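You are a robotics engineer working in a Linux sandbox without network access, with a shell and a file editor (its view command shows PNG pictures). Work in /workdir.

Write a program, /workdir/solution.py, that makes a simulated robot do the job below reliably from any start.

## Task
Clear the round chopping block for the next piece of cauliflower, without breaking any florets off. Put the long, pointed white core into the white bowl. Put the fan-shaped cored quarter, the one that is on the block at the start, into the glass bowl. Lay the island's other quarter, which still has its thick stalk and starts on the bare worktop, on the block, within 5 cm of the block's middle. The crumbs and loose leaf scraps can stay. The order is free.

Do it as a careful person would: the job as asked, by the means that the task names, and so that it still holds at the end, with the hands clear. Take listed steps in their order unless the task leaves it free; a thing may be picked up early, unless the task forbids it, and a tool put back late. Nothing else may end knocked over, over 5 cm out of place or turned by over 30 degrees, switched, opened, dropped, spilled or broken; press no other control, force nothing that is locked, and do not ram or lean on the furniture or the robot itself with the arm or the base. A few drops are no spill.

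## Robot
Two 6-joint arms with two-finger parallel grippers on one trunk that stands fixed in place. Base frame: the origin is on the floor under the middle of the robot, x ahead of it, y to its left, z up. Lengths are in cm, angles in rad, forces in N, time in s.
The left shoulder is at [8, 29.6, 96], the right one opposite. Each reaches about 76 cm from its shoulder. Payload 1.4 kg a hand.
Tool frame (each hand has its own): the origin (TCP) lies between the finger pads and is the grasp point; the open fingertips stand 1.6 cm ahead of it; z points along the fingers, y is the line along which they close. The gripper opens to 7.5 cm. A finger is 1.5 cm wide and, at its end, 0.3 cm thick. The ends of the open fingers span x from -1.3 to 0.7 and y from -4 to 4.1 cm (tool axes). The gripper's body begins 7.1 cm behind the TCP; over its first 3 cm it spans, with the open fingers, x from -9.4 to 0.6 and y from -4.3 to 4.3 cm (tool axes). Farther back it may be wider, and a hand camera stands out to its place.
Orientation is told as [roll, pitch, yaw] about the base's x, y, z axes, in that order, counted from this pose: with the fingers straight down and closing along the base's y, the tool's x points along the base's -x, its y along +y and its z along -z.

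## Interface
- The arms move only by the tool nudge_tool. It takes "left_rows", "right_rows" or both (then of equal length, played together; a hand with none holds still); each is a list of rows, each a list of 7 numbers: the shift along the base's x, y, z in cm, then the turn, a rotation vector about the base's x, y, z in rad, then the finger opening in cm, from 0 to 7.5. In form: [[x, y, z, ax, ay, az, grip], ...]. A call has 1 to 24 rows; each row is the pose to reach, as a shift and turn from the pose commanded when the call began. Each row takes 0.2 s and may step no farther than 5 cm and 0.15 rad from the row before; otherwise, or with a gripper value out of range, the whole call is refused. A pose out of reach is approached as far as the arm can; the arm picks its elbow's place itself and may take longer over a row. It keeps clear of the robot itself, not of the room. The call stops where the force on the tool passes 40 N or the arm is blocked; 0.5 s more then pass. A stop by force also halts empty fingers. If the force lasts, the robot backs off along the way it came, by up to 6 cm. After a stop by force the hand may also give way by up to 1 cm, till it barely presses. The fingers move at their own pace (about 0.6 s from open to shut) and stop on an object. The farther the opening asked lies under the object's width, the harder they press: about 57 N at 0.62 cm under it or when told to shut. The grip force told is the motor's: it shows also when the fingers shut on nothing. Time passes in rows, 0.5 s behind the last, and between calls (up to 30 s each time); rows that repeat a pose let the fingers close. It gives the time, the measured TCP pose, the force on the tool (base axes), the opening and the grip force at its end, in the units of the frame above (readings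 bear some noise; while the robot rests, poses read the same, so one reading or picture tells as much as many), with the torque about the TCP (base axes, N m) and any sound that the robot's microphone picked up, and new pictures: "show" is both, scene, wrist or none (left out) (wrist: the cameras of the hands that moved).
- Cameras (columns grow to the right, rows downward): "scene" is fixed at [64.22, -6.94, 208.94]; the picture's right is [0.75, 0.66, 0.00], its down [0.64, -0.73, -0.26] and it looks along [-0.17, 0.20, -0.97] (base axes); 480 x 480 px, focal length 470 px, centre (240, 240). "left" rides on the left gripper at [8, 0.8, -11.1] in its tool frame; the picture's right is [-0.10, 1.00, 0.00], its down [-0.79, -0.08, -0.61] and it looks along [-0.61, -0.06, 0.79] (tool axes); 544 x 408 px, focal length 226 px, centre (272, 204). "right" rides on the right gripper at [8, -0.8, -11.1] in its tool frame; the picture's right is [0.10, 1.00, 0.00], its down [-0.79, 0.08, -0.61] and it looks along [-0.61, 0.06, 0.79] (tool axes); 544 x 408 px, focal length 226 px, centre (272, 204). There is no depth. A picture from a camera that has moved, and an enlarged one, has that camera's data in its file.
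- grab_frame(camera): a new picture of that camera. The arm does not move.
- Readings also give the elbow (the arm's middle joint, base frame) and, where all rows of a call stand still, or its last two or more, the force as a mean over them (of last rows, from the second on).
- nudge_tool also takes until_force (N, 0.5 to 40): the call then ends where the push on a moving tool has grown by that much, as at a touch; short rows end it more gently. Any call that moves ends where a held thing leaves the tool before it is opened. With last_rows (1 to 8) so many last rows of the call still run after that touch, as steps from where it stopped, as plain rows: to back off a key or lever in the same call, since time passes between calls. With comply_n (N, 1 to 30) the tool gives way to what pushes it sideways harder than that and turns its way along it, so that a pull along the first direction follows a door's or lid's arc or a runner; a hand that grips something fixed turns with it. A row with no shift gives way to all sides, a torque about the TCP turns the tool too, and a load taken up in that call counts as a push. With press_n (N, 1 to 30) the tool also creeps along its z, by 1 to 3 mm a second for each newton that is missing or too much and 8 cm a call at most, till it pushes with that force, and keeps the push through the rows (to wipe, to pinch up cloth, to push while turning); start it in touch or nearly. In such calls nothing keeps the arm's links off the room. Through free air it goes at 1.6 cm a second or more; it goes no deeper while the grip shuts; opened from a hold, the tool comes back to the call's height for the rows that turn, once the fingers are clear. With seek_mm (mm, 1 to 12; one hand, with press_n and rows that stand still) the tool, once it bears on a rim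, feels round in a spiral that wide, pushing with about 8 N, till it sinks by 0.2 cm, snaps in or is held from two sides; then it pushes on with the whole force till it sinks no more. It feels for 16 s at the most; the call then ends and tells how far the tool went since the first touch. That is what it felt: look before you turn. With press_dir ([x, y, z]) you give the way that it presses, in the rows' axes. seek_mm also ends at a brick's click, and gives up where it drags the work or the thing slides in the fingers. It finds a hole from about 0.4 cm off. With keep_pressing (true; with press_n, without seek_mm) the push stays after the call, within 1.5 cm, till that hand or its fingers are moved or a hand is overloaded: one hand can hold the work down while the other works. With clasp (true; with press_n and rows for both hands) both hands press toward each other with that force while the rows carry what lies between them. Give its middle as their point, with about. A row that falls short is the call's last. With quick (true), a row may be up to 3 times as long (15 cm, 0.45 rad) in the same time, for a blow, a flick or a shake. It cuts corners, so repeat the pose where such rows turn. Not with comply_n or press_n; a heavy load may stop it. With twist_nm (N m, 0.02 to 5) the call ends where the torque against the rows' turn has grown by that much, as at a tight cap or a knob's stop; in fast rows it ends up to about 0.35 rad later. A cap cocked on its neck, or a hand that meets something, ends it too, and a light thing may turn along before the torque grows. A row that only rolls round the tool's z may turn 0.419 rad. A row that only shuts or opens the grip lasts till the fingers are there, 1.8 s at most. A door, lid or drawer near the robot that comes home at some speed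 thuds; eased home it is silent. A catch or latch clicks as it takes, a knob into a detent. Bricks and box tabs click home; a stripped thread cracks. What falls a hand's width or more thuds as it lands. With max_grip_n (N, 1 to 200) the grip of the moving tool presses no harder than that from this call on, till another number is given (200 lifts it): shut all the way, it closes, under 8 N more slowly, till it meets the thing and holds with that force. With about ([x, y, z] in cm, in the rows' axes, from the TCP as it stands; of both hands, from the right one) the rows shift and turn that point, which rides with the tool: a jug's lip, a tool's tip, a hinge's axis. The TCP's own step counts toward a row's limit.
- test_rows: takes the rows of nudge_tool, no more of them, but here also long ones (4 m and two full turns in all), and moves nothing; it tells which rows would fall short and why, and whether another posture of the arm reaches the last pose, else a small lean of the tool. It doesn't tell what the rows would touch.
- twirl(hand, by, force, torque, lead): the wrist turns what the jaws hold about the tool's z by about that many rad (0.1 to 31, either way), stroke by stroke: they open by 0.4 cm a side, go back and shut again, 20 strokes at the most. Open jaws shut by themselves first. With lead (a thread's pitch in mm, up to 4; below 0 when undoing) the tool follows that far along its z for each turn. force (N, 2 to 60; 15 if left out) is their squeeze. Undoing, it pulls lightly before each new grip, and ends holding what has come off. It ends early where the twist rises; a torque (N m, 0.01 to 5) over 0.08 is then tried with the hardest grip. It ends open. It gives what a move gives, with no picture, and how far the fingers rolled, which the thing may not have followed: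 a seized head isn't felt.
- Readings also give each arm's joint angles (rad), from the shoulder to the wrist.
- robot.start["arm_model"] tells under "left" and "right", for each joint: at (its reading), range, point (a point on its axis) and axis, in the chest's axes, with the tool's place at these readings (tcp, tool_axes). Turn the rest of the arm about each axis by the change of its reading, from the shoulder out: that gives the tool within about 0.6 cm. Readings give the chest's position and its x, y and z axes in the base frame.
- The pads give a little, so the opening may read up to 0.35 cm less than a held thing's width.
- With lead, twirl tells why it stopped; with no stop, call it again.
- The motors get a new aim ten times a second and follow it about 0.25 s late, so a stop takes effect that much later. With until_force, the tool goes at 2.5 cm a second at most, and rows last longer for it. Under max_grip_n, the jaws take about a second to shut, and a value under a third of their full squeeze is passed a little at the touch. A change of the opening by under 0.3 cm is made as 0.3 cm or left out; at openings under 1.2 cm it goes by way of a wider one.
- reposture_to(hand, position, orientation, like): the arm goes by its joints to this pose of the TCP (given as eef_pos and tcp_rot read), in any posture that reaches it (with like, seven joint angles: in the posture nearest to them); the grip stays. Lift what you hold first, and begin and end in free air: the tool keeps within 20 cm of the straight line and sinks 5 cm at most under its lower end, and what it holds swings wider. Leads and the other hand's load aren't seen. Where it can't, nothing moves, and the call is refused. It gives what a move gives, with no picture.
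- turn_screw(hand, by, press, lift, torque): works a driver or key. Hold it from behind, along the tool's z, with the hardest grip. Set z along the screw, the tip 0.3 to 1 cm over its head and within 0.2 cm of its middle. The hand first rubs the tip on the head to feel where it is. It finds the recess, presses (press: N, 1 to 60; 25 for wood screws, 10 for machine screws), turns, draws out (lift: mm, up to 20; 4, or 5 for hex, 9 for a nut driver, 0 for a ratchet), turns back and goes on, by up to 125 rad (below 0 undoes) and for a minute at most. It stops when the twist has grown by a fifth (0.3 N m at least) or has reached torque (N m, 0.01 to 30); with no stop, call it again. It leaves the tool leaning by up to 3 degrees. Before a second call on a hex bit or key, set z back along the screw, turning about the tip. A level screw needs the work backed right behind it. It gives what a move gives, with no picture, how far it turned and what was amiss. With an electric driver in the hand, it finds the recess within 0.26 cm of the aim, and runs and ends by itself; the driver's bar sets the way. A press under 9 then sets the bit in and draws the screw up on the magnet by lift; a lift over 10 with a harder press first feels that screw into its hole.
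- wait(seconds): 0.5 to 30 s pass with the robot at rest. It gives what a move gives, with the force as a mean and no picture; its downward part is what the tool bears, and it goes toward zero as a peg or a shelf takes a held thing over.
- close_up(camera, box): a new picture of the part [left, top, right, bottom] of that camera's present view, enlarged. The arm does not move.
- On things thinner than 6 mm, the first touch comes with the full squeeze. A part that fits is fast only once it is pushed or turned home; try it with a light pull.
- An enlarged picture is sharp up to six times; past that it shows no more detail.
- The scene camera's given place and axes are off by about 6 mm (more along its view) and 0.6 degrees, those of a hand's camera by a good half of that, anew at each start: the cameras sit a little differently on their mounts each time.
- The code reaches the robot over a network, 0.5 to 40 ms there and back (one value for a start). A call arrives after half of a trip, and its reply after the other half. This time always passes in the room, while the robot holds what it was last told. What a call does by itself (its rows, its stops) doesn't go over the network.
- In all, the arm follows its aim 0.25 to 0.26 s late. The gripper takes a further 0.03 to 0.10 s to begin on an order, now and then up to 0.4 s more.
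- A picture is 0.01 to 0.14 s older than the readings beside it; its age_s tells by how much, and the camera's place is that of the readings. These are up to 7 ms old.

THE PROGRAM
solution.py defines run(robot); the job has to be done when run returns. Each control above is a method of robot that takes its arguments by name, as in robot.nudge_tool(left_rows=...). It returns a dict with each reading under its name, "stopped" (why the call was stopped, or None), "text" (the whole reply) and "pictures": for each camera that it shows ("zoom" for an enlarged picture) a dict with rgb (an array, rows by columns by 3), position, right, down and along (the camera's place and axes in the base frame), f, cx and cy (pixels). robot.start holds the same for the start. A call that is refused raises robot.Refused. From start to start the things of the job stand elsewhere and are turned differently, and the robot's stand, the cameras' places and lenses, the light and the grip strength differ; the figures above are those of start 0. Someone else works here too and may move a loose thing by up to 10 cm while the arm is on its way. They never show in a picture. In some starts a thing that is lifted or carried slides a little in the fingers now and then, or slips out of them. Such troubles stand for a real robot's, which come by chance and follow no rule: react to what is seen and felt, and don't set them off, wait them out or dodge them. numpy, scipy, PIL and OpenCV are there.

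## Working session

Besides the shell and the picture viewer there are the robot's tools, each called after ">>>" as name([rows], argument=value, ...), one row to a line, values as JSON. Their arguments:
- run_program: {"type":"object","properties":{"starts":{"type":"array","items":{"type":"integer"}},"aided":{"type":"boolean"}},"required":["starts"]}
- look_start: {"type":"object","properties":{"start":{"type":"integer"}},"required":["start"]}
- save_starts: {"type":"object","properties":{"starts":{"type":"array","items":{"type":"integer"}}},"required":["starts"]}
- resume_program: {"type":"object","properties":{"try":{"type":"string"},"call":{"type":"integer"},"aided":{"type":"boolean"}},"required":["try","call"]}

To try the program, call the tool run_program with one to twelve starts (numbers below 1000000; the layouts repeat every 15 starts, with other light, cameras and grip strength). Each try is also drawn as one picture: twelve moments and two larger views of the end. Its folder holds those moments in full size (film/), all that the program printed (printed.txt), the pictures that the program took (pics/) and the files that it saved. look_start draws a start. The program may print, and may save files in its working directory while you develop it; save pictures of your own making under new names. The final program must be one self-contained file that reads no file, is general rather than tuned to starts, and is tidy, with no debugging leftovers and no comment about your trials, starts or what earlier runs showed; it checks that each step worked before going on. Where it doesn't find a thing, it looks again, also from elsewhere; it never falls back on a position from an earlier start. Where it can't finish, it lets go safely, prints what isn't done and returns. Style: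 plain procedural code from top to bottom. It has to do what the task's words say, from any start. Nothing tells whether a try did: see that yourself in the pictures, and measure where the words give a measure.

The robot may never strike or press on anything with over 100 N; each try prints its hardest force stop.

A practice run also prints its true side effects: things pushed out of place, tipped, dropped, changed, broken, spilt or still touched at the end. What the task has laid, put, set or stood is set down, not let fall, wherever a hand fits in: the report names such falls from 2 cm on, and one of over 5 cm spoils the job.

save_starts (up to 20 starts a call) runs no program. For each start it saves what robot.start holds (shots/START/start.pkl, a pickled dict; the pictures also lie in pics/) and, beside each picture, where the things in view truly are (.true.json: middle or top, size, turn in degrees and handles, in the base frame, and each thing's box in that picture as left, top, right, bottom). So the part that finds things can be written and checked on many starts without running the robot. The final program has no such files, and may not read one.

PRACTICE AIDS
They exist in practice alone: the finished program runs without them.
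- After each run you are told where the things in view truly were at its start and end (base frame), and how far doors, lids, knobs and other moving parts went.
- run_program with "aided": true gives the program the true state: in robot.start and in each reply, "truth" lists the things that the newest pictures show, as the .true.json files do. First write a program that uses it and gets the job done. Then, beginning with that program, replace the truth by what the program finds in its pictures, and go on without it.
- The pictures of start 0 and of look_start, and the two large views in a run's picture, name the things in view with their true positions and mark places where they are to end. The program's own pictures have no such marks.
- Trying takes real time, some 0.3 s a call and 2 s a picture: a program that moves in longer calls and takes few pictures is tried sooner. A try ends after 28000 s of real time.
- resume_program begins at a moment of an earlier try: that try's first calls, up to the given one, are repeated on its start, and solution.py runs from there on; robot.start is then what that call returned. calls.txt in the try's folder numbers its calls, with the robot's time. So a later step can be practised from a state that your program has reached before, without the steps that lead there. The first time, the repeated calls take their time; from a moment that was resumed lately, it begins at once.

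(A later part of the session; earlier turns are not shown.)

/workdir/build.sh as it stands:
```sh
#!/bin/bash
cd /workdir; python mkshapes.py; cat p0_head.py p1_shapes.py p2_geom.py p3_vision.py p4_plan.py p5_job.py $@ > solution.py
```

```bash
cd /workdir; cat p3_vision.py
```

```text
# ---------------------------------------------------------------- fitting outlines

def camera_pose(picture):
    axes = np.column_stack([picture["right"], picture["down"], picture["along"]])
    return pose(picture["position"], Rotation.from_matrix(axes).as_rotvec())


def pixels(picture, points):
    """Where points, given in the camera's frame, show in the picture."""
    return picture["f"] * points[..., :2] / np.maximum(points[..., 2:], 1) + [picture["cx"] - 0.5, picture["cy"] - 0.5]


def sample(image, places):
    flat = places.reshape(len(places), -1, 2).astype(np.float32)
    return cv2.remap(image, flat, None, cv2.INTER_LINEAR, borderMode=cv2.BORDER_REPLICATE).reshape(places.shape[:-1])


def log_colours(picture):
    return np.moveaxis(np.log(picture["rgb"].astype(np.float32) + 12), -1, 0)


def paleness(picture):
    """High on cauliflower, low on wood and in the dark."""
    red, green, blue = log_colours(picture)
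    return 0.6 * blue + 0.8 * green - red


def outline(picture, mesh, placed, screens=np.zeros((0, 4)), count=130):
    """Points along the outline of a mesh that is placed in the camera's frame, with their outward
    normals in the picture. Screens are balls that may hide it."""
    corners = apply(placed, mesh[0])
    flat = pixels(picture, corners)
    faces = mesh[1][np.linalg.det(corners[mesh[1]]) < 0]
    starts, ends = faces.ravel(), np.roll(faces, -1, 1).ravel()
    rim = ~np.isin(starts * len(corners) + ends, ends * len(corners) + starts)
    starts, ends = starts[rim], ends[rim]
    along = flat[ends] - flat[starts]
    lengths = np.r_[0, np.cumsum(np.linalg.norm(along, axis=1))]
    marks = np.interp((np.arange(count) + 0.5) / count * lengths[-1], lengths, np.arange(len(lengths)))
    edge, share = np.minimum(marks.astype(int), len(starts) - 1), (marks % 1)[:, None]
    points = corners[starts[edge]] * (1 - share) + corners[ends[edge]] * share
    normals = unit(along[edge, ::-1] * [-1, 1])
    places = pixels(picture, points)
    height, width = picture["rgb"].shape[:2]
    covered = np.zeros((height, width), np.float32)
    for triangle in np.int32(np.clip(flat[faces], -5000, 5000) * 8):
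        cv2.fillConvexPoly(covered, triangle, 1, shift=3)
    seen = sample(covered, places + 2.5 * normals) < 0.5
    seen &= ((places > 4) & (places < [width - 5, height - 5])).all(1)
    reach = unit(points) @ screens[:, :3].T
    aside = (screens[:, :3] ** 2).sum(1) - reach ** 2
    before = (reach > 2) & (reach < np.linalg.norm(points, axis=1)[:, None])
    seen &= ~(before & (aside < np.maximum(screens[:, 3], 0.7) ** 2)).any(1)
    return points[seen], normals[seen]


def contrast(image, places, normals, gap):
    """From 0 to 1: how clearly the image falls off along the normals here. A rise counts less."""
    drop = sample(image, places - gap * normals) - sample(image, places + gap * normals)
    drop = np.maximum(drop, -0.4 * drop)
    return drop / (drop + 0.1)


def pixel_rates(picture, points, centre):
    """How the points' pixels move with a step of the thing that they belong to."""
    steps = np.concatenate([np.tile(np.eye(3), (len(points), 1, 1)), np.cross(np.eye(3), (points - centre)[:, None])], 1)
    return (pixels(picture, points[:, None] + 1e-3 * steps) - pixels(picture, points)[:, None]) * 1e3


def refine(picture, image, mesh, placed, expected, prior, screens):
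    """Draws the outline onto the nearest edges of the image. Returns the pose, its covariance and
    the share of the outline that then lies on an edge."""
    for window in (0.6, 0.45, 0.3, 0.22, 0.16, 0.16):
        points, normals = outline(picture, mesh, placed, screens)
        if len(points) < 25:
            return placed, prior, 0
        scale = picture["f"] / placed[2, 3]
        offsets = np.linspace(-2, 2, 41) * window
        places = pixels(picture, points)[:, None] + scale * offsets[:, None] * normals[:, None]
        strength = contrast(image, places, normals[:, None], max(1.2, 0.08 * scale))
        best = (strength / (1 - strength) * np.exp(-(offsets / window) ** 2 / 3)).argmax(1)
        misses, strength = offsets[best], strength[np.arange(len(best)), best]
        weights = strength ** 2 / (1 + (1.5 * misses / window) ** 2) ** 2 / 0.15 ** 2
        rates = (pixel_rates(picture, points, placed[:3, 3]) * normals[:, None]).sum(-1) / scale
        covariance = np.linalg.inv(np.linalg.inv(prior) + rates.T * weights @ rates)
        pull = rates.T @ (weights * misses) - np.linalg.solve(prior, step_between(expected, placed))
        placed = nudged(placed, covariance @ pull)
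    return placed, covariance, np.mean((strength > 0.33) & (np.abs(misses) < 0.2))


def fit(picture, image, mesh, expected, prior, screens):
    """Tries many poses that the prior allows and refines the most promising ones."""
    points, normals = outline(picture, mesh, expected, screens)
    if len(points) < 25:
        return expected, prior, 0
    scale = picture["f"] / expected[2, 3]
    draws = np.random.default_rng(0).normal(size=(12000, 6))
    steps = 1.2 * draws @ np.linalg.cholesky(prior).T
    moves = np.tensordot(steps, pixel_rates(picture, points, expected[:3, 3]), (1, 1))
    soft = cv2.GaussianBlur(image, (0, 0), 0.15 * scale)
    scores = contrast(soft, pixels(picture, points) + moves, normals, 0.3 * scale).mean(1) - 0.002 * (draws ** 2).sum(1)
    results = []
    for _ in range(3):
        best = scores.argmax()
        results.append(refine(picture, image, mesh, nudged(expected, steps[best]), expected, prior, screens))
        scores[np.abs(moves - moves[best]).mean((1, 2)) < 0.4 * scale] -= 1
    return max(results, key=lambda result: result[2])


def screens_for(job, view, name):
    """Balls for the arms and the other pieces, in the frame of a camera."""
    balls = [np.column_stack(arm_balls(job, hand, read_joints(job, hand), job.reading[hand + "_width"])) for hand in SIDES]
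    balls += [np.column_stack([apply(placed, 0.87 * job.meshes[other][0]), np.ones(len(job.meshes[other][0]))])
              for other, placed in job.pieces.items() if other != name]
    balls = np.vstack(balls)
    return np.column_stack([apply(np.linalg.inv(view), balls[:, :3]), balls[:, 3]])


# ---------------------------------------------------------------- the filter

def turned_covariance(covariance, by):
    turn = np.kron(np.eye(2), by[:3, :3])
    return turn @ covariance @ turn.T


def set_piece(job, name, placed, covariance):
    """Starts the estimate of the piece in work afresh."""
    job.pieces[name] = placed
    job.covariance[PIECE] = job.covariance[:, PIECE] = 0
    job.covariance[PIECE, PIECE] = covariance


def loosen(job, part, spread):
    job.covariance[part, part] += np.diag(np.square(spread))


def update(job, picture, image, mesh, in_view, screens, slack):
    """Fits the mesh about its expected pose, in_view(state), and corrects the state by the fit.
    If that fits badly, the piece is allowed to have moved by the slack, a covariance.
    Returns the pose in the camera's frame, or None if too little of the outline was found."""
    expected = in_view(job.state)
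    trials = np.array([in_view(job.state + step) for step in 1e-4 * np.eye(len(job.state))])
    rates = step_between(expected, trials).T / 1e-4
    best, least = None, 0.6
    for extra in (0, slack, 6 * slack):
        before = job.covariance.copy()
        before[PIECE, PIECE] += extra
        prior = rates @ before @ rates.T + 1e-6 * np.eye(6)
        placed, covariance, share = fit(picture, image, mesh, expected, prior, screens)
        if share > least:
            best, least = (before, prior, placed, covariance), share + 0.04
        if least > 0.92 or not np.any(slack):
            break
    if best is None:
        return None
    before, prior, placed, covariance = best
    gain = before @ rates.T @ np.linalg.inv(prior)
    job.state = job.state + gain @ step_between(expected, placed)
    job.state[PIECE] = 0
    job.covariance = before - gain @ (prior - covariance) @ gain.T
    return placed


def allow_for_play(job, hand):
    """The joint offsets change a little as the arm moves."""
    joints = read_joints(job, hand)
    moved = min(np.linalg.norm(joints - job.last_joints[hand]), 1)
    loosen(job, JOINTS[hand], JOINT_SPREAD * (0.05 + 0.3 * np.sqrt(moved)))
    job.last_joints[hand] = joints


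def calibrate_camera(job, hand, picture):
    """Finds how the camera sits on its mount from the open fingers."""
    def in_view(state):
        return np.linalg.inv(pose(state[MOUNT[hand]]) @ job.mounts[hand])

    darkness = -0.5 * log_colours(picture)[0]
    update(job, picture, darkness, finger_mesh(), in_view, np.zeros((0, 4)), 0)


def look(job, hand, name, held=False):
    """Corrects the estimates by a picture of the piece from the hand. Tells whether it was seen.
    A piece may have been pushed along its support or, if held, have slid or swung about the pads."""
    picture = job.robot.grab_frame(camera=hand)["pictures"][hand]
    joints = read_joints(job, hand)
    allow_for_play(job, hand)

    def camera(state):
        carrier = np.eye(4) if held else true_pose(job, hand, joints, state)
        return carrier @ pose(state[MOUNT[hand]]) @ job.mounts[hand]

    def in_view(state):
        return np.linalg.inv(camera(state)) @ nudged(job.in_hand if held else job.pieces[name], state[PIECE])

    screens = screens_for(job, true_pose(job, hand) @ job.mounts[hand], name)
    if held:
        swing = np.r_[np.cross([0, 1, 0], job.in_hand[:3, 3]), 0, 1, 0]
        slack = np.diag(np.square([0.4, 0.3, 0.4, 0.08, 0.05, 0.08])) + 0.15 ** 2 * np.outer(swing, swing)
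        job.covariance[PIECE] = job.covariance[:, PIECE] = 0
        job.covariance[PIECE, PIECE] = 0.3 * slack
    else:
        slack = np.diag(np.square([0.4, 0.4, 0.1, 0.03, 0.03, 0.1]))
        job.covariance[PIECE, PIECE] += 0.03 * slack
    placed = update(job, picture, paleness(picture), job.meshes[name], in_view, screens, slack)
    if placed is not None and held:
        job.in_hand = camera(job.state) @ placed
    elif placed is not None:
        job.pieces[name] = camera(job.state) @ placed
    return placed is not None


# ---------------------------------------------------------------- finding things on the island

def overview(job, camera):
    """A picture to search in, with the camera's place in the world."""
    picture = dict(job.robot.grab_frame(camera=camera)["pictures"][camera], camera=camera)
    if camera in SIDES:
        view = true_pose(job, camera) @ pose(job.state[MOUNT[camera]]) @ job.mounts[camera]
        picture.update(zip(("right", "down", "along", "position"), view[:3].T))
    return picture


def close_up(job, picture, point, radius):
    """The scene picture enlarged around a point. A hand's picture is near enough as it is."""
    if picture["camera"] in SIDES:
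        return picture
    local = apply(np.linalg.inv(camera_pose(picture)), point[None])[0]
    half = picture["f"] * radius / local[2]
    middle = np.clip(pixels(picture, local), half, np.array(picture["rgb"].shape[1::-1]) - half)
    box = np.r_[middle - half, middle + half].astype(int).tolist()
    return job.robot.close_up(camera="scene", box=box)["pictures"]["zoom"]


def from_above(picture, image, height, margin=0):
    """The image redrawn on a level plane over the reach of the arms, and the places of its cells."""
    x, y = np.meshgrid(np.arange(22 - margin, 100 + margin, CELL), np.arange(-80 - margin, 80 + margin, CELL), indexing="ij")
    places = np.dstack([x, y, np.full_like(x, height)])
    source = pixels(picture, apply(np.linalg.inv(camera_pose(picture)), places)).astype(np.float32)
    return cv2.remap(image, source, None, cv2.INTER_LINEAR, borderValue=np.nan), places[..., :2]


def find_circle(picture, name):
    """The middle of the block or of a bowl, by the change of colour across its rim, and how
    clearly it shows: over 1 where that is beyond doubt."""
    height, radius, gap, least, response = {
        "block": (BLOCK_TOP, BLOCK_RADIUS, 0.6, 0.35, lambda inner, on, outer: (inner - outer) / 0.25),
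        "white bowl": (100.5, 10.25, 0.8, 0.45, lambda inner, on, outer: (outer - inner) / 0.4),
        "glass bowl": (100.8, 9.9, 0.9, 0.19, lambda inner, on, outer: (np.minimum(inner, outer) - on) / 0.2)}[name]
    red, _, blue = log_colours(picture)
    border = int((radius + gap) / CELL) + 2
    brown, places = from_above(picture, cv2.GaussianBlur(red - blue, (0, 0), 0.6), height, border * CELL)
    rows, columns = np.array(brown.shape) - 2 * border
    score = 0
    for angle in np.linspace(0, 2 * np.pi, 72, endpoint=False):
        corners = border + np.outer([radius - gap, radius, radius + gap], [np.cos(angle), np.sin(angle)]) / CELL
        bands = [brown[i:i + rows, j:j + columns] for i, j in np.round(corners).astype(int)]
        score = score + np.nan_to_num(np.clip(response(*bands), 0, 1)) / 72
    score = cv2.GaussianBlur(score, (0, 0), 1.5)
    i, j = np.unravel_index(score.argmax(), score.shape)
    return places[i + border, j + border], score[i, j] / least


def find_vessels(job, picture):
    """Looks for the block and the bowls, which may be partly hidden. Returns the names of those seen."""
    seen = set()
    for name in VESSELS:
        place, clarity = find_circle(picture, name)
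        if name in job.places and clarity > 0.5 and np.linalg.norm(place - job.places[name]) < 1:
            seen.add(name)
        elif clarity > 1:
            job.places[name] = place
            seen.add(name)
    return seen


def pale_spots(job, picture):
    """Middles and inner radii of the pale patches on the wood, outside the white bowl."""
    pale, places = from_above(picture, cv2.GaussianBlur(paleness(picture), (0, 0), 0.7), BLOCK_TOP)
    from_block, from_bowl = (np.linalg.norm(places - job.places[name], axis=2) for name in ("block", "white bowl"))
    on_block = from_block < BLOCK_RADIUS - 0.5
    wood = np.where(on_block, np.nanmedian(pale[on_block]), np.nanmedian(pale[(from_bowl > 12) & (from_bowl < 22) & ~on_block]))
    white = np.nanmedian(pale[from_bowl < 8])
    mask = (pale > wood + 0.35 * (white - wood)) & (from_bowl > 11)
    labels, _ = ndimage.label(ndimage.binary_fill_holes(ndimage.binary_opening(mask, iterations=2)))
    small = [False] + [max(part.stop - part.start for part in box) * CELL < 35 for box in ndimage.find_objects(labels)]
    depth = cv2.GaussianBlur(ndimage.distance_transform_edt(np.array(small)[labels]) * CELL, (0, 0), 1)
    peaks = (depth == ndimage.maximum_filter(depth, 17)) & (depth > 0.8)
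    return [(np.r_[place, BLOCK_TOP], radius) for place, radius in zip(places[peaks], depth[peaks])]


def is_filled(job, picture, bowl, spots):
    """Whether a piece lies in the bowl: it shows pale in the glass one and greenish in the white one."""
    if bowl == "glass bowl":
        return any(radius > 2.4 and np.linalg.norm(spot[:2] - job.places[bowl]) < 7 for spot, radius in spots)
    _, green, blue = log_colours(picture)
    tint, places = from_above(picture, cv2.GaussianBlur(green - blue, (0, 0), 0.7), 96)
    radius = np.linalg.norm(places - job.places[bowl], axis=2)
    return (tint[radius < 7.5] > np.nanmedian(tint[radius < 9]) + 0.06).sum() * CELL ** 2 > 8


def rest_turns(corners):
    """Turns that bring the piece near each of the ways in which it can lie."""
    downs = directions(160)
    heights = (downs @ corners.T).max(1)
    lowest_near = np.where(downs @ downs.T > 0.88, heights, np.inf).min(1)
    downs = downs[heights < lowest_near + 0.25]
    return pose(turn=unit(np.cross(downs, [0, 0, -1])) * np.arccos(-downs[:, 2:]))


def match_piece(job, picture, name, spot, turns, tilt_spread):
    """The best fit of a piece that lies about this spot in one of the turns, at any yaw: its pose
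    in the world, the pose's covariance and the share of its outline that was found."""
    view, mesh, image = camera_pose(picture), job.meshes[name], paleness(picture)
    to_view, ray = np.linalg.inv(view), spot - view[:3, 3]
    scale = picture["f"] / np.linalg.norm(ray)
    soft = cv2.GaussianBlur(image, (0, 0), 0.2 * scale)
    shifts = np.mgrid[-3:3.1:0.4, -3:3.1:0.4].reshape(2, -1).T
    floor = ground(job, spot[:2])
    floor = floor if floor == BLOCK_TOP else ground(job, (spot + ray * (96 - spot[2]) / ray[2])[:2])
    trials = []
    for turn in turns:
        height = floor - apply(turn, mesh[0])[:, 2].min()
        for yaw in np.linspace(0, 2 * np.pi, 30, endpoint=False):
            placed = to_view @ pose(spot + ray * (height - spot[2]) / ray[2], (0, 0, yaw)) @ turn
            points, normals = outline(picture, mesh, placed, count=70)
            scores = contrast(soft, pixels(picture, points) + scale * shifts[:, None], normals, 0.35 * scale).sum(1)
            shift = view[:3, :2] @ shifts[scores.argmax()]
            trials.append((scores.max() / max(len(points), 50), pose(shift - ray * shift[2] / ray[2]) @ view @ placed))
    prior = turned_covariance(np.diag(np.square([0.5, 0.5, 0.15, tilt_spread, tilt_spread, 0.12])), to_view)
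    screens = screens_for(job, view, name)
    best = sorted(trials, key=lambda trial: -trial[0])[:2 + len(turns) // 3]
    placed, covariance, share = max((fit(picture, image, mesh, to_view @ placed, prior, screens) for _, placed in best),
                                    key=lambda result: result[2])
    return view @ placed, turned_covariance(covariance, view), share


def find_piece(job, picture, name, spots):
    """Looks for the piece at the pale spots of its size, the likeliest first."""
    last = job.last_seen.get(name)
    smallest, largest = (0.8, 2.9) if name == "core" else (2.4, 6.5)
    spots = [spot for spot, radius in spots if smallest < radius < largest
             and all(np.linalg.norm(spot[:2] - other[:2, 3]) > 5 for other in job.pieces.values())
             and np.linalg.norm(spot[:2] - job.places["glass bowl"]) > 10.5]
    if last is None:
        spots.sort(key=lambda spot: abs(np.linalg.norm(spot[:2] - job.places["block"]) - 28 * (name == "stalk quarter")))
    else:
        spots.sort(key=lambda spot: np.linalg.norm(spot[:2] - last[:2, 3]))
    pictures, results = {}, [(None, None, 0)]
    for turns, tilt_spread, handicap in (([np.eye(4)], 0.035, 0), (rest_turns(job.meshes[name][0]), 0.15, 0.06)):
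        for index, spot in enumerate(spots[:3]):
            if results[-1][2] < 0.85:
                if index not in pictures:
                    pictures[index] = close_up(job, picture, spot, 12)
                placed, covariance, share = match_piece(job, pictures[index], name, spot, turns, tilt_spread)
                results.append((placed, covariance, share - handicap))
    placed, covariance, share = max(results, key=lambda result: result[2])
    if share > 0.68:
        if last is not None and np.linalg.norm(placed[:2, 3] - last[:2, 3]) > 3:
            job.failed[name] = []
        job.pieces[name] = job.last_seen[name] = placed
        job.doubts[name] = covariance + np.diag(np.square([0.15, 0.15, 0.1, 0.01, 0.01, 0.01]))
```

```bash
cd /workdir; cat dbg.py vis.py lg.sh mkshapes.py grasps.txt; tail -32 p1_shapes.py | cut -c1-160; cat t8.py; cat glib.py
```

```text
# DEBUG
import pickle
exec(open('/workdir/vis.py').read())
np.set_printoptions(suppress=True, linewidth=200)
D = SimpleNamespace(ims=[], log=[], views=[], job=None, truth=[], calls=0)
TN = {'cored quarter': 'cored cauliflower quarter', 'core': 'cauliflower core', 'stalk quarter': 'cauliflower quarter'}
def say(*a): D.log.append(' '.join(str(x) for x in a)); open('log.txt', 'a').write(D.log[-1] + '\n')
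def wrap(name, after):
    old = globals()[name]
    def new(*a, **k):
        r = old(*a, **k); after(r, *a, **k); return r
    globals()[name] = new
def truth(job, name):
    for t in D.truth:
        if t['name'] == TN.get(name, name) and 'centre' in t: return f"T{t['centre']} y{t['yaw']:.0f} t{t['tilt']}"
    return ''
def ncall(): return D.calls
D.last = None; D.nfit = 0
def a_fit(r, picture, image, mesh, expected, prior, screens):
    if D.last is None or D.last[0] is not picture: D.last = None; D.nfit = 0
    D.nfit += 1
    if D.last is None or r[2] > D.last[3][2] + 0.04: D.last = (picture, mesh, expected, r, screens, prior)
wrap('fit', a_fit)
def a_update(r, job, picture, image, mesh, *a):
    p, m, e, (T, cov, share), sc, prior = D.last
    D.ims.append(overlay(p, m, [e, T], sc, f'{len(D.ims)} {share:.2f}')); D.share = share; D.step = step_between(e, T)
    D.views.append(dict(picture=p, n=len(m[0]), expected=e, placed=T, share=share, screens=sc, prior=prior, truth=D.truth, state=job.state.copy(), q={h: read_joints(job, h) for h in SIDES}))
    if len(m[0]) < 20: say(' fingers', f'{share:.2f}', job.state[12:18].round(2))
wrap('update', a_update)
def a_look(r, job, hand, name, held=False):
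    rel = job.in_hand if held else np.linalg.inv(true_pose(job, hand)) @ job.pieces[name]
    miss = (np.linalg.inv(D.plan.grasp) @ np.linalg.inv(rel)) if D.plan else np.eye(4)
    say(f' look#{len(D.ims)-1} c{D.calls} {D.share:.2f}/{D.nfit} step', D.step[:3].round(1), f'{np.degrees(np.linalg.norm(D.step[3:])):.0f}d miss', miss[:3, 3].round(2), np.degrees(step_between(np.eye(4), miss)[3:]).round(), 'dq', np.degrees(job.state[JOINTS[hand]]).round(1), f"w{job.reading[hand+'_width']}", truth(job, name))
wrap('look', a_look)
def a_plan(p, job, name, *a):
    if p is None: return say('plan None', name)
    D.plan = p; G = job.pieces[name] @ p.grasp; P = p.release @ np.linalg.inv(p.grasp)
    say(f"plan {name} {p.hand} {p.cost:.1f}/{p.release_cost:.1f} g{(p.grasp[:3,3]*10).round().astype(int)} z{G[:3,2].round(2)} y{G[:3,1].round(2)} rel z {P[2,3]:.1f} tilt {np.degrees(np.arccos(np.clip(P[2,2],-1,1))):.0f}")
wrap('plan_transfer', a_plan)
def a_send(r, job, hand, tools, **k):
    if not r: say(f' STOP c{D.calls}', job.reading['stopped'], job.reading[hand + '_contact_force'])
wrap('send', a_send)
wrap('set_opening', lambda r, job, hand, o, **k: say(f" grip {o} c{D.calls} w{job.reading[hand+'_width']} F{job.reading[hand+'_grip_force']} dz {true_pose(job, hand)[2, 3] - D.z if o else 0:.1f}"))
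wrap('travel', lambda r, job, hand, q, *a: None if r else say(f' travel failed c{D.calls} err {error_to(job, hand, q):.1f}', read_joints(job, hand).round(2), q.round(2)))
def a_match(r, job, picture, name, spot, turns, ts):
    D.ims.append(overlay(picture, job.meshes[name], [np.linalg.inv(camera_pose(picture)) @ r[0]], text=f'{len(D.ims)} {name[:5]} {r[2]:.2f}'))
    say(f' match#{len(D.ims)-1} {name} {len(turns)} {r[2]:.2f}', r[0][:3, 3].round(1), f'tilt {np.degrees(np.arccos(np.clip(r[0][2,2],-1,1))):.0f}', truth(job, name))
wrap('match_piece', a_match)
D.circ = []
wrap('find_circle', lambda r, p, name: D.circ.append(f'{name[:5]} {r[0].round(1)} {r[1]:.1f}'))
def a_ves(r, job, p): say(f' vessels c{D.calls}', p['camera'], *D.circ); D.circ.clear()
wrap('find_vessels', a_ves)
wrap('survey', lambda r, job: say(f'survey c{D.calls}', list(job.pieces), job.stowed))
def a_lower(r, job, plan, release):
    P = true_pose(job, plan.hand); say(f' lowered c{D.calls} off', (P - release)[:3, 3].round(1), 'com', (P @ job.in_hand)[:3, 3].round(1), 'F', job.reading[plan.hand + '_contact_force']); probe(job, plan); D.z = P[2, 3]
wrap('lower', a_lower)
HUB = {'cored quarter': [-1.1, 0.8, 2.5], 'core': [-0.3, 1.7, 1.3], 'stalk quarter': [-0.1, -0.2, 3.6]}
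def probe(job, plan):
    if not D.aided: return
    job.robot.grab_frame(camera=plan.hand)
    e = apply(true_pose(job, plan.hand) @ job.in_hand, np.array([HUB[plan.name]]))[0] - np.r_[job.places['block'] - D.block, 0]
    say('  est', e.round(1), truth(job, plan.name), truth(job, plan.goal))
wrap('let_go', lambda r, job, plan: None)
wrap('pick', lambda r, job, *a: say(f'pick c{D.calls}', bool(r)))
wrap('place', lambda r, job, plan, *a: say(f'placed c{D.calls}', job.pieces.get(plan.name, np.eye(4))[:3, 3].round(1)))
class Counter:
    def __init__(s, r): s.r = r; s.start = r.start; s.Refused = r.Refused
    def __getattr__(s, k):
        f = getattr(s.r, k)
        def g(*a, **kw):
            D.calls += 1; r = f(*a, **kw)
            if r.get('pictures'): D.truth = r.get('truth', [])
            return r
        return g
_run = run
def run(robot):
    D.calls = 0; D.plan = None; D.z = 0; D.aided = 'truth' in robot.start
    if D.aided: D.block = np.array([t['top'][:2] for t in robot.start['truth'] if t['name'] == 'chopping block'][0])
    try: _run(Counter(robot))
    finally:
        say('calls', D.calls)
        for i in range(0, len(D.ims), 20): sheet(D.ims[i:i + 20], f'fits{i // 20}.png', 5, 320)
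        pickle.dump(D.views, open('views.pkl', 'wb'))
def overlay(picture,mesh,poses,screens=np.zeros((0,4)),text='',size=408):
    im=np.ascontiguousarray(picture['rgb'][:,:,::-1]).copy()
    for T,col in zip(poses,((255,120,0),(0,0,255))):
        p,n=outline(picture,mesh,T,screens,200)
        for u in pixels(picture,p): cv2.circle(im,tuple(np.int32(u*8)),9,col,-1,cv2.LINE_AA,3)
    cv2.putText(im,text,(4,20),0,.7,(0,255,0),2); return im
def sheet(ims,path,cols=4,w=400):
    ims=[cv2.resize(i,(w,int(w*i.shape[0]/i.shape[1])),interpolation=cv2.INTER_AREA) for i in ims]; H=max(i.shape[0] for i in ims)
    ims=[cv2.copyMakeBorder(i,0,H-i.shape[0],0,0,0) for i in ims]
    while len(ims)%cols: ims.append(ims[0]*0)
    cv2.imwrite(path,np.vstack([np.hstack(ims[i:i+cols]) for i in range(0,len(ims),cols)]))
#!/bin/bash
# short log: lg.sh run-glob [all]
for d in /workdir/runs/$1*; do echo "== $d"; if [ -n "$2" ]; then grep -v -E "$2" $d/log.txt; else grep -E "^plan|^pick.*False|STOP|failed|lowered|est|grip 0|^calls|^ look#[0-9]* c[0-9]* 0\.[0-7]" $d/log.txt | awk '/^plan/{p=$0;next} {if(p)print p;p="";print}'; fi | sed -E 's/ dq \[[^]]*\]//; s/ +/ /g' | cut -c1-150; done
import pickle,numpy as np,textwrap
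M=pickle.load(open('tmp/mesh.pkl','rb')); N={'C':'cored quarter','K':'core','Q':'stalk quarter'}
o='# Points on the surface of each piece (x, y, z in mm from its centre of mass, lying cut side up).\nSURFACES = {\n'
for k,n in N.items():
    V=np.round(M[k]['V']*10).astype(int); V=V[np.lexsort(V.T)]
    o+=f'    "{n}": """\n'+textwrap.fill(' '.join(','.join(map(str,v)) for v in V),100,initial_indent=' '*8,subsequent_indent=' '*8,break_on_hyphens=False)+'""",\n'
o+='}\n\n'+open('grasps.txt').read()+'\n'
open('p1_shapes.py','w').write(o)
# Pinches that hold a quarter, in its frame: grasp point (mm), closing line, direction of the fingers,
# how far the hand may turn either way about the closing line (degrees), width (mm) and cost.
GRASPS = {
    "cored quarter": [
        [-38, -8, 11, 35, 20, 91, 87, 29, -40, 40, 68, 0.0],
        [-40, 0, 11, 42, 18, 89, 87, 21, -45, 36, 70, 0.3],
        [-27, -25, 11, 38, 27, 89, 90, 13, -42, 44, 69, 0.3],
        [1, -39, 12, -1, 42, 91, 2, 91, -42, 48, 65, 0.5],
        [-13, -37, 14, 19, 47, 86, 69, 56, -46, 36, 66, 0.8],
        [-43, 15, 13, 42, -8, 90, 83, -37, -42, 36, 68, 0.8],
        [-46, 4, 17, -54, -3, -84, 83, -15, -53, 44, 66, 0.8],
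        [-42, 15, 15, -51, 13, -85, 69, -52, -50, 44, 68, 1.0],
        [-5, -46, 17, -9, -47, -88, -1, 88, -47, 28, 61, 1.2],
        [-40, -15, 15, -46, -16, -88, 71, 53, -46, 48, 68, 1.2]],
    "stalk quarter": [
        [0, -25, 18, 28, 61, 74, 80, 30, -53, 20, 71, 0.0],
        [2, -28, 19, 35, 62, 70, 74, 28, -62, 28, 70, 0.3],
        [-10, -33, 28, 17, 61, 78, 11, 77, -63, 4, 71, 0.5],
        [2, -32, 23, -28, -61, -74, -1, 78, -63, 24, 71, 0.5],
        [-24, -23, 32, 58, 54, 61, 78, -17, -60, 12, 72, 0.8],
        [-16, -29, 31, -48, -61, -63, 64, 24, -73, 8, 71, 1.2],
        [-17, -31, 28, 68, 40, 61, 70, -61, -37, 8, 72, 1.5]],
}
CORE_FLATS = np.array([[0.95, 0.0, 0.31], [0.0, 0.0, -1.0]])
        -12,20,27 16,-44,28 -11,-43,28 -25,-46,29 11,-46,29 0,36,29 -5,39,29 33,-38,30 18,-5,30
        -4,33,31 26,-47,32 20,-48,34 5,-44,35 11,-44,35 -27,-43,35 -10,-37,35 -15,-7,35 -7,-39,38
        4,10,38 -14,-35,39 16,-47,40 -3,17,40 -2,11,42 4,-46,43 -16,-32,43 14,-52,46 7,-53,47
        19,-45,47 6,-47,48 -13,-39,48 18,-42,49 9,-51,50 16,-51,50 16,-46,51 10,-48,52 -9,-44,52
        1,-10,53 -5,-44,54 -7,-43,56 6,-39,62 1,-40,65""",
}

# Pinches that hold a quarter, in its frame: grasp point (mm), closing line, direction of the fingers,
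# how far the hand may turn either way about the closing line (degrees), width (mm) and cost.
GRASPS = {
    "cored quarter": [
        [-38, -8, 11, 35, 20, 91, 87, 29, -40, 40, 68, 0.0],
        [-40, 0, 11, 42, 18, 89, 87, 21, -45, 36, 70, 0.3],
        [-27, -25, 11, 38, 27, 89, 90, 13, -42, 44, 69, 0.3],
        [1, -39, 12, -1, 42, 91, 2, 91, -42, 48, 65, 0.5],
        [-13, -37, 14, 19, 47, 86, 69, 56, -46, 36, 66, 0.8],
        [-43, 15, 13, 42, -8, 90, 83, -37, -42, 36, 68, 0.8],
        [-46, 4, 17, -54, -3, -84, 83, -15, -53, 44, 66, 0.8],
        [-42, 15, 15, -51, 13, -85, 69, -52, -50, 44, 68, 1.0],
        [-5, -46, 17, -9, -47, -88, -1, 88, -47, 28, 61, 1.2],
        [-40, -15, 15, -46, -16, -88, 71, 53, -46, 48, 68, 1.2]],
    "stalk quarter": [
        [0, -25, 18, 28, 61, 74, 80, 30, -53, 20, 71, 0.0],
        [2, -28, 19, 35, 62, 70, 74, 28, -62, 28, 70, 0.3],
        [-10, -33, 28, 17, 61, 78, 11, 77, -63, 4, 71, 0.5],
        [2, -32, 23, -28, -61, -74, -1, 78, -63, 24, 71, 0.5],
        [-24, -23, 32, 58, 54, 61, 78, -17, -60, 12, 72, 0.8],
        [-16, -29, 31, -48, -61, -63, 64, 24, -73, 8, 71, 1.2],
        [-17, -31, 28, 68, 40, 61, 70, -61, -37, 8, 72, 1.5]],
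}
CORE_FLATS = np.array([[0.95, 0.0, 0.31], [0.0, 0.0, -1.0]])

from t6 import *
import sys
def scene(off,glass):
    job=start_job(Fake(1)); o=np.array(off,float); job.places={'block':o+[60,40],'white bowl':o+[70,8],'glass bowl':o+glass}
    job.pieces={N[k]:pose(M[k]['com']+np.r_[o,0]) for k in N}; job.last_seen=dict(job.pieces); return job
def desc(job,p):
    if p is None: return 'None'
    G=job.pieces[p.name]@p.grasp; q=joints_for(job,p.hand,G); P=p.release@np.linalg.inv(p.grasp); q2=joints_for(job,p.hand,p.release); pts=apply(P,job.meshes[p.name][0])
    return f"{p.hand[0]} {p.cost:.1f}/{p.release_cost:.1f} g{(p.grasp[:3,3]*10).round().astype(int)} z{G[:3,2].round(2)} y{G[:3,1].round(2)} room {joint_room(q):.2f} | com z {P[2,3]:.1f} off {np.linalg.norm(P[:2,3]-job.places[GOALS[p.name]]):.1f} tilt {np.degrees(np.arccos(P[2,2])):.0f} low {pts[:,2].min()-92.3:.1f} w {p.width:.1f} fall {(pts[:,2]-ground(job,pts[:,:2])).min():.1f} room {joint_room(q2):.2f} gap {arm_clearance(job,p.hand,q2,OPENINGS[p.name],p.name):.1f}"
if __name__=='__main__':
  for off,glass in (((0,0),(42.7,-9.6)),((0,0),(46,1.5)),((5,5),(44.2,-7.5)),((0,-40),(44,-11.4)),((5,-15),(44,-5)),((0,-30),(44,-5))):
    job=scene(off,glass); print(off,glass)
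    for name in GOALS:
        t0=time.time(); p=plan_transfer(job,name,GOALS[name],list(SIDES)); print('  ',name[:5],desc(job,p),f'{time.time()-t0:.0f}s'); job.pieces.pop(name)
from solution import *
import pickle,sys
from scipy.spatial import cKDTree
NM={'C':'cored quarter','K':'core','Q':'stalk quarter'}
def samples(V,F,n,rad):
    rng=np.random.default_rng(0); A=np.cross(V[F[:,1]]-V[F[:,0]],V[F[:,2]]-V[F[:,0]]); a=np.linalg.norm(A,axis=1)
    t=rng.choice(len(F),20000,p=a/a.sum()); b=rng.dirichlet([1,1,1],20000); D=(V[F[t]]*b[...,None]).sum(1); N=unit(A)[t]
    P=np.vstack([V,D[:n]]); nb=cKDTree(D).query_ball_point(P,rad); return P.astype(np.float32),unit(np.array([N[i].mean(0) for i in nb])).astype(np.float32)
def evalg(mod,T):
    P,N=mod; R=T[:,:3,:3].astype(np.float32); L=(P[None]-T[:,None,:3,3].astype(np.float32))@R; x,y,z=L[...,0],L[...,1],L[...,2]
    palm=((z<-5.4)&(x<1.2)&(x>-10)).any(1)|((z<-8.5)&(np.abs(y)<3)).any(1)
    m=(z<1.55)&(x<.7)&(x>-.5-(1.6-z)*1.0); hi=np.where(m,y,-20).max(1); lo=np.where(m,y,20).min(1); c=[]
    for e,s in ((hi,1),(lo,-1)):
        w=np.where(m,np.exp(np.minimum(s*(y-e[:,None]),0)/.07),0); w/=w.sum(1,keepdims=True)+1e-9; c+=[w@P,unit(w@N)]
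    a,na,b,nb=c; u=unit(a-b); ang=np.degrees(np.arccos(np.clip(np.minimum((u*na).sum(1),-(u*nb).sum(1)),-1,1))); skew=np.degrees(np.arccos(np.clip((u*R[:,:,1]).sum(1),-1,1)))
    bad=palm|(m.sum(1)<15)
    return dict(ang=np.where(bad,99,np.maximum(ang,.8*skew)),hi=hi,lo=lo,a=a,b=b,u=u)
E_=np.zeros((7,6)); E_[1:,:3]=np.array([[1,0,0],[-1,0,0],[0,0,1],[0,0,-1],[.7,0,-.7],[-.7,0,.7]])*.35; E_[1:,3:]=np.vstack([np.eye(3),-np.eye(3)])[[1,2,0,5,3,4]]*.045; EP=pose(E_[:,:3],E_[:,3:])
def robust(mod,T,k,rest=None):
    e=evalg(mod,T); T=T.copy(); T[:,:3,3]+=T[:,:3,1]*np.clip((e['hi']+e['lo'])/2,-3,3)[:,None]; w=e['hi']-e['lo']
    f=evalg(mod,(T[:,None]@EP).reshape(-1,4,4)); s=(f['ang']+12*np.maximum(f['hi']-f['lo']-6.7,0)+60*np.maximum(f['hi']-f['lo']-7.2,0)).reshape(len(T),-1); s=.6*s.mean(1)+.4*s.max(1)
    lever=np.linalg.norm(np.cross((e['a']+e['b'])/2,e['u']),axis=1); s=s+(.8 if k=='K' else 1.2)*lever
    if rest is not None:
        W=rest@T; floor=apply(rest,mod[0])[:,2].min(); g=[]
        for t,ww in zip(W,w):
            B=gripper_balls(opening_for(ww)) if k=='K' else B75; c=apply(t,B[:,:3]); g.append((c[:,2]-B[:,3]-np.minimum(.06*np.linalg.norm(c-c[0],axis=1),1.5)).min()-floor)
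        s=s+25*np.maximum(.45-np.array(g),0)+(0 if k=='K' else 2.5)*np.abs(np.cross(W[:,:3,3],W[:,:3,1])[:,2])
    return s,T,w
B75=gripper_balls(7.5)
def seeds(mod,n,rng):
    P,N=mod; D=P[:,None]-P[None]; W=np.linalg.norm(D,axis=2); D/=W[...,None]+1e-9
    c=np.minimum((D*N[:,None]).sum(2),-(D*N[None]).sum(2)); i,j=np.nonzero((c>.78)&(W<7.2)&(W>1.2)); k=rng.integers(len(i),size=n); i,j=i[k],j[k]
    y=unit(D[i,j]+rng.normal(size=(n,3))*.1); z=unit(np.cross(y,rng.normal(size=(n,3)))); T=np.tile(np.eye(4),(n,1,1)); T[:,:3,:3]=np.stack([np.cross(y,z),y,z],2); T[:,:3,3]=(P[i]+P[j])/2+.3*T[:,:3,0]
    return T
def dist(A,B): return np.linalg.norm(step_between(A,B)*[1,1,1,3.5,3.5,3.5],axis=-1)
def search(k,rest,count,keep=lambda W:np.ones(len(W),bool),n=6000):
    mod=samples(*piece_mesh(NM[k]),1300,.55); rng=np.random.default_rng(1); T=seeds(mod,n*8,rng); T=T[((rest@T)[:,2,2]<0)&keep(rest@T)][:n]
    r=[robust(mod,T[i:i+200],k,rest) for i in range(0,len(T),200)]; s=np.concatenate([x[0] for x in r]); T=np.concatenate([x[1] for x in r]); out=[]; tried=[]
    for i in np.argsort(s):
        if len(tried)>=count*2: break
        if any(dist(T[i],t)<2.2 for t in tried): continue
        tried.append(T[i]); b,sb=T[i],s[i]
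        for sd in (1,.8,.6,.4,.3):
            C=nudged(b,rng.normal(size=(50,6))*sd*np.array([.35,.35,.35,.1,.1,.1])); s2,C,w=robust(mod,C,k,rest); s2=s2+50*~keep(rest@C)
            if s2.min()<sb: b,sb=C[s2.argmin()],s2.min()
        out.append((sb,b))
    out.sort(key=lambda x:x[0]); res=[]
    for sb,b in out:
        if len(res)<count and not any(dist(b,r[1])<1.8 for r in res): res.append((sb,b))
    return mod,res
def row(mod,k,b):
    angs=np.arange(-64,65,8); s,T,w=robust(mod,b@pose(turn=np.outer(np.radians(angs),[0,1,0])),k); ok=(s<s[8]+6)&(np.abs(((T[:,:3,3]-b[:3,3])@b[:3,1]))<.15); l=h=8
    while l>0 and ok[l-1]: l-=1
    while h<16 and ok[h+1]: h+=1
    m=b@pose(turn=(0,np.radians(angs[l]+angs[h])/2,0))
    return [*np.round(m[:3,3]*10).astype(int).tolist(),*np.round(m[:3,1]*100).astype(int).tolist(),*np.round(m[:3,2]*100).astype(int).tolist(),int(angs[h]-angs[l])//2,int(round(w[8]*10))],s[8]
if __name__=='__main__':
    k=sys.argv[1]; com=pickle.load(open('tmp/mesh.pkl','rb'))[k]['com']
    mod,res=search(k,np.eye(4),16,lambda W:(W[:,0,2]>.15)&(W[:,2,2]>-.9)&(W[:,2,0]<.5))
    for sb,b in res:
        r,s=row(mod,k,b); e=evalg(mod,b[None]); print(k,'%.0f %.0f'%(sb,s),r,'z',b[:3,2].round(2),(e['a'][0]+com).round(1),(e['b'][0]+com).round(1))
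    if k!='K':
        p,z,y={'Q':([40.1,16.9,96.6],[.82,.2,-.54],[.34,.6,.73]),'C':([52.8,25.2,104.2],[.81,.42,-.41],[.35,.2,.91])}[k]; y=unit(np.array(y)); z=unit(z-y*(y@z)); b=np.eye(4); b[:3]=np.c_[np.cross(y,z),y,z,p-com]
        s,b,_=robust(mod,b[None],k,np.eye(4)); print('tested',s,row(mod,k,b[0]))
```

```bash
cd /workdir; cat t6.py | head -40; ./build.sh; time python t8.py
```

```text
from solution import *
import solution,pickle,time,json,glob
exec(open('vis.py').read())
M=pickle.load(open('tmp/mesh.pkl','rb')); N={'C':'cored quarter','K':'core','Q':'stalk quarter'}
def load(path):
    c=json.load(open(path+'.json'))
    for k in ('position','right','down','along'): c[k]=np.array(c[k])
    c['rgb']=cv2.imread(path+'.png')[:,:,::-1].copy(); return c
class Fake:
    def __init__(s,n): s.start=pickle.load(open(f'shots/{n}/start.pkl','rb')); s.z=[load(f[:-4]) for f in sorted(glob.glob(f'runs/005_start{n}/pics/*zoom.png'))]; s.n=0
    def grab_frame(s,camera): return s.start
    def close_up(s,camera,box):
        s.n+=1; c=s.start['pictures']['scene']; k=480/(box[2]-box[0]); z=dict(c,f=c['f']*k,cx=(c['cx']-box[0])*k,cy=(c['cy']-box[1])*k)
        z['rgb']=cv2.resize(c['rgb'][box[1]:box[3],box[0]:box[2]],None,fx=k,fy=k,interpolation=cv2.INTER_CUBIC)
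        for y in s.z:
            if np.hypot((z['cx']-240)/z['f']-(y['cx']-240)/y['f'],(z['cy']-240)/z['f']-(y['cy']-240)/y['f'])<.04: z=y
        return {'pictures':{'zoom':z}}
if __name__=='__main__':
  old=solution.match_piece; L=[]
  def mp(*a):
    r=old(*a); L.append(round(r[2],2)); return r
  solution.match_piece=mp
  for n in (0,1,3,4,5,6,7,11,12,13,14,16,19):
    r=Fake(n); job=start_job(r); find_vessels(job); sp=pale_spots(job); o=f'{n} spots {[round(float(x[1]),1) for x in sp]}'
    for k,name in N.items():
        L.clear(); t0=time.time()
        if find_piece(job,name,sp): d=step_between(pose(M[k]['com']+np.r_[job.places['block']-[60,40],0]),job.pieces[name]); o+=f' | {k} {d[:3].round(1)} {np.degrees(d[3:]).round()}'
        o+=f' {[float(x) for x in L]} {time.time()-t0:.0f}s'
    print(o)
  print([len(rest_turns(job.meshes[n][0])) for n in GOALS])
(0, 0) (42.7, -9.6)
   cored l 3.0/2.6 g[-27 -25  11] z[ 0.85  0.27 -0.45] y[0.38 0.27 0.89] room 0.82 | com z 98.0 off 0.6 tilt 38 low 0.0 w 6.9 fall -0.0 room 0.53 gap 1.0 2s
   core l 3.0/2.2 g[-8  4  8] z[ 0.45  0.09 -0.89] y[0.87 0.18 0.46] room 0.50 | com z 99.4 off 0.4 tilt 64 low 0.0 w 4.2 fall 0.0 room 0.37 gap 1.1 2s
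   stalk l 1.4/1.2 g[  0 -25  18] z[ 0.79  0.29 -0.54] y[0.28 0.61 0.74] room 0.60 | com z 102.6 off 0.0 tilt 1 low 6.9 w 7.1 fall 0.0 room 0.97 gap 1.3 1s
(0, 0) (46, 1.5)
   cored l 3.1/2.6 g[-27 -25  11] z[ 0.85  0.27 -0.45] y[0.38 0.27 0.89] room 0.82 | com z 98.1 off 0.4 tilt 38 low 0.0 w 6.9 fall 0.0 room 0.63 gap 1.0 2s
   core l 3.5/2.1 g[ -5 -19   9] z[ 0.46 -0.15 -0.88] y[0.89 0.   0.46] room 0.28 | com z 99.2 off 0.6 tilt 61 low 0.0 w 4.6 fall 0.0 room 0.43 gap 1.0 2s
   stalk l 1.8/1.0 g[-24 -23  32] z[ 0.78 -0.17 -0.6 ] y[0.58 0.54 0.61] room 0.68 | com z 102.6 off 0.0 tilt 1 low 6.9 w 7.2 fall 0.0 room 0.94 gap 3.1 0s
(5, 5) (44.2, -7.5)
   cored l 3.1/2.6 g[-27 -25  11] z[ 0.85  0.27 -0.45] y[0.38 0.27 0.89] room 0.89 | com z 98.1 off 0.4 tilt 37 low 0.0 w 6.9 fall 0.0 room 0.50 gap 1.0 2s
   core l 4.7/3.0 g[ -5 -11   9] z[ 0.42  0.43 -0.8 ] y[0.89 0.   0.46] room 0.37 | com z 99.6 off 2.4 tilt 100 low 0.0 w 4.6 fall 0.0 room 0.30 gap 1.0 1s
   stalk l 1.4/1.2 g[  0 -25  18] z[ 0.79  0.29 -0.54] y[0.28 0.61 0.74] room 0.74 | com z 102.6 off 0.0 tilt 1 low 6.9 w 7.1 fall 0.0 room 0.79 gap 1.3 0s
(0, -40) (44, -11.4)
   cored r 3.0/2.6 g[-27 -25  11] z[ 0.85  0.27 -0.45] y[0.38 0.27 0.89] room 0.70 | com z 98.0 off 0.6 tilt 36 low 0.0 w 6.9 fall 0.0 room 0.70 gap 0.9 2s
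   core r 4.1/2.2 g[ -9 -13   9] z[ 0.32  0.51 -0.8 ] y[0.87 0.18 0.46] room 0.29 | com z 99.2 off 0.8 tilt 83 low 0.0 w 4.5 fall -0.0 room 0.58 gap 1.3 3s
   stalk r 1.4/1.2 g[  0 -25  18] z[ 0.79  0.29 -0.54] y[0.28 0.61 0.74] room 0.54 | com z 102.6 off 0.0 tilt 1 low 6.9 w 7.1 fall 0.0 room 0.74 gap 1.3 0s
(5, -15) (44, -5)
   cored r 3.1/2.6 g[-27 -25  11] z[ 0.85  0.27 -0.45] y[0.38 0.27 0.89] room 0.47 | com z 98.0 off 0.4 tilt 38 low 0.0 w 6.9 fall 0.0 room 0.74 gap 1.0 3s
   core l 8.7/6.6 g[ -8 -17   9] z[ 0.49 -0.34 -0.8 ] y[0.87 0.18 0.46] room 0.53 | com z 101.1 off 4.0 tilt 70 low 1.5 w 4.5 fall 0.4 room 0.35 gap 0.9 2s
   stalk l 1.8/1.2 g[  0 -25  18] z[ 0.87  0.16 -0.46] y[0.28 0.61 0.74] room 0.54 | com z 102.6 off 0.0 tilt 1 low 6.9 w 7.1 fall -0.0 room 0.55 gap 1.4 0s
(0, -30) (44, -5)
   cored r 3.0/2.6 g[-27 -25  11] z[ 0.85  0.27 -0.45] y[0.38 0.27 0.89] room 0.58 | com z 98.0 off 0.6 tilt 37 low 0.0 w 6.9 fall 0.0 room 0.77 gap 1.0 3s
   core r 12.8/9.1 g[ -4 -27   7] z[ 0.44  0.71 -0.55] y[-0.87  0.18 -0.46] room 0.42 | com z 100.8 off 2.9 tilt 41 low 3.6 w 4.8 fall 0.7 room 0.29 gap 0.8 2s
   stalk r 1.8/1.2 g[  0 -25  18] z[ 0.87  0.16 -0.46] y[0.28 0.61 0.74] room 0.49 | com z 102.6 off 0.0 tilt 1 low 6.9 w 7.1 fall 0.0 room 0.57 gap 1.4 0s
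real	0m31.273s
user	0m54.339s
sys	0m0.937s
```

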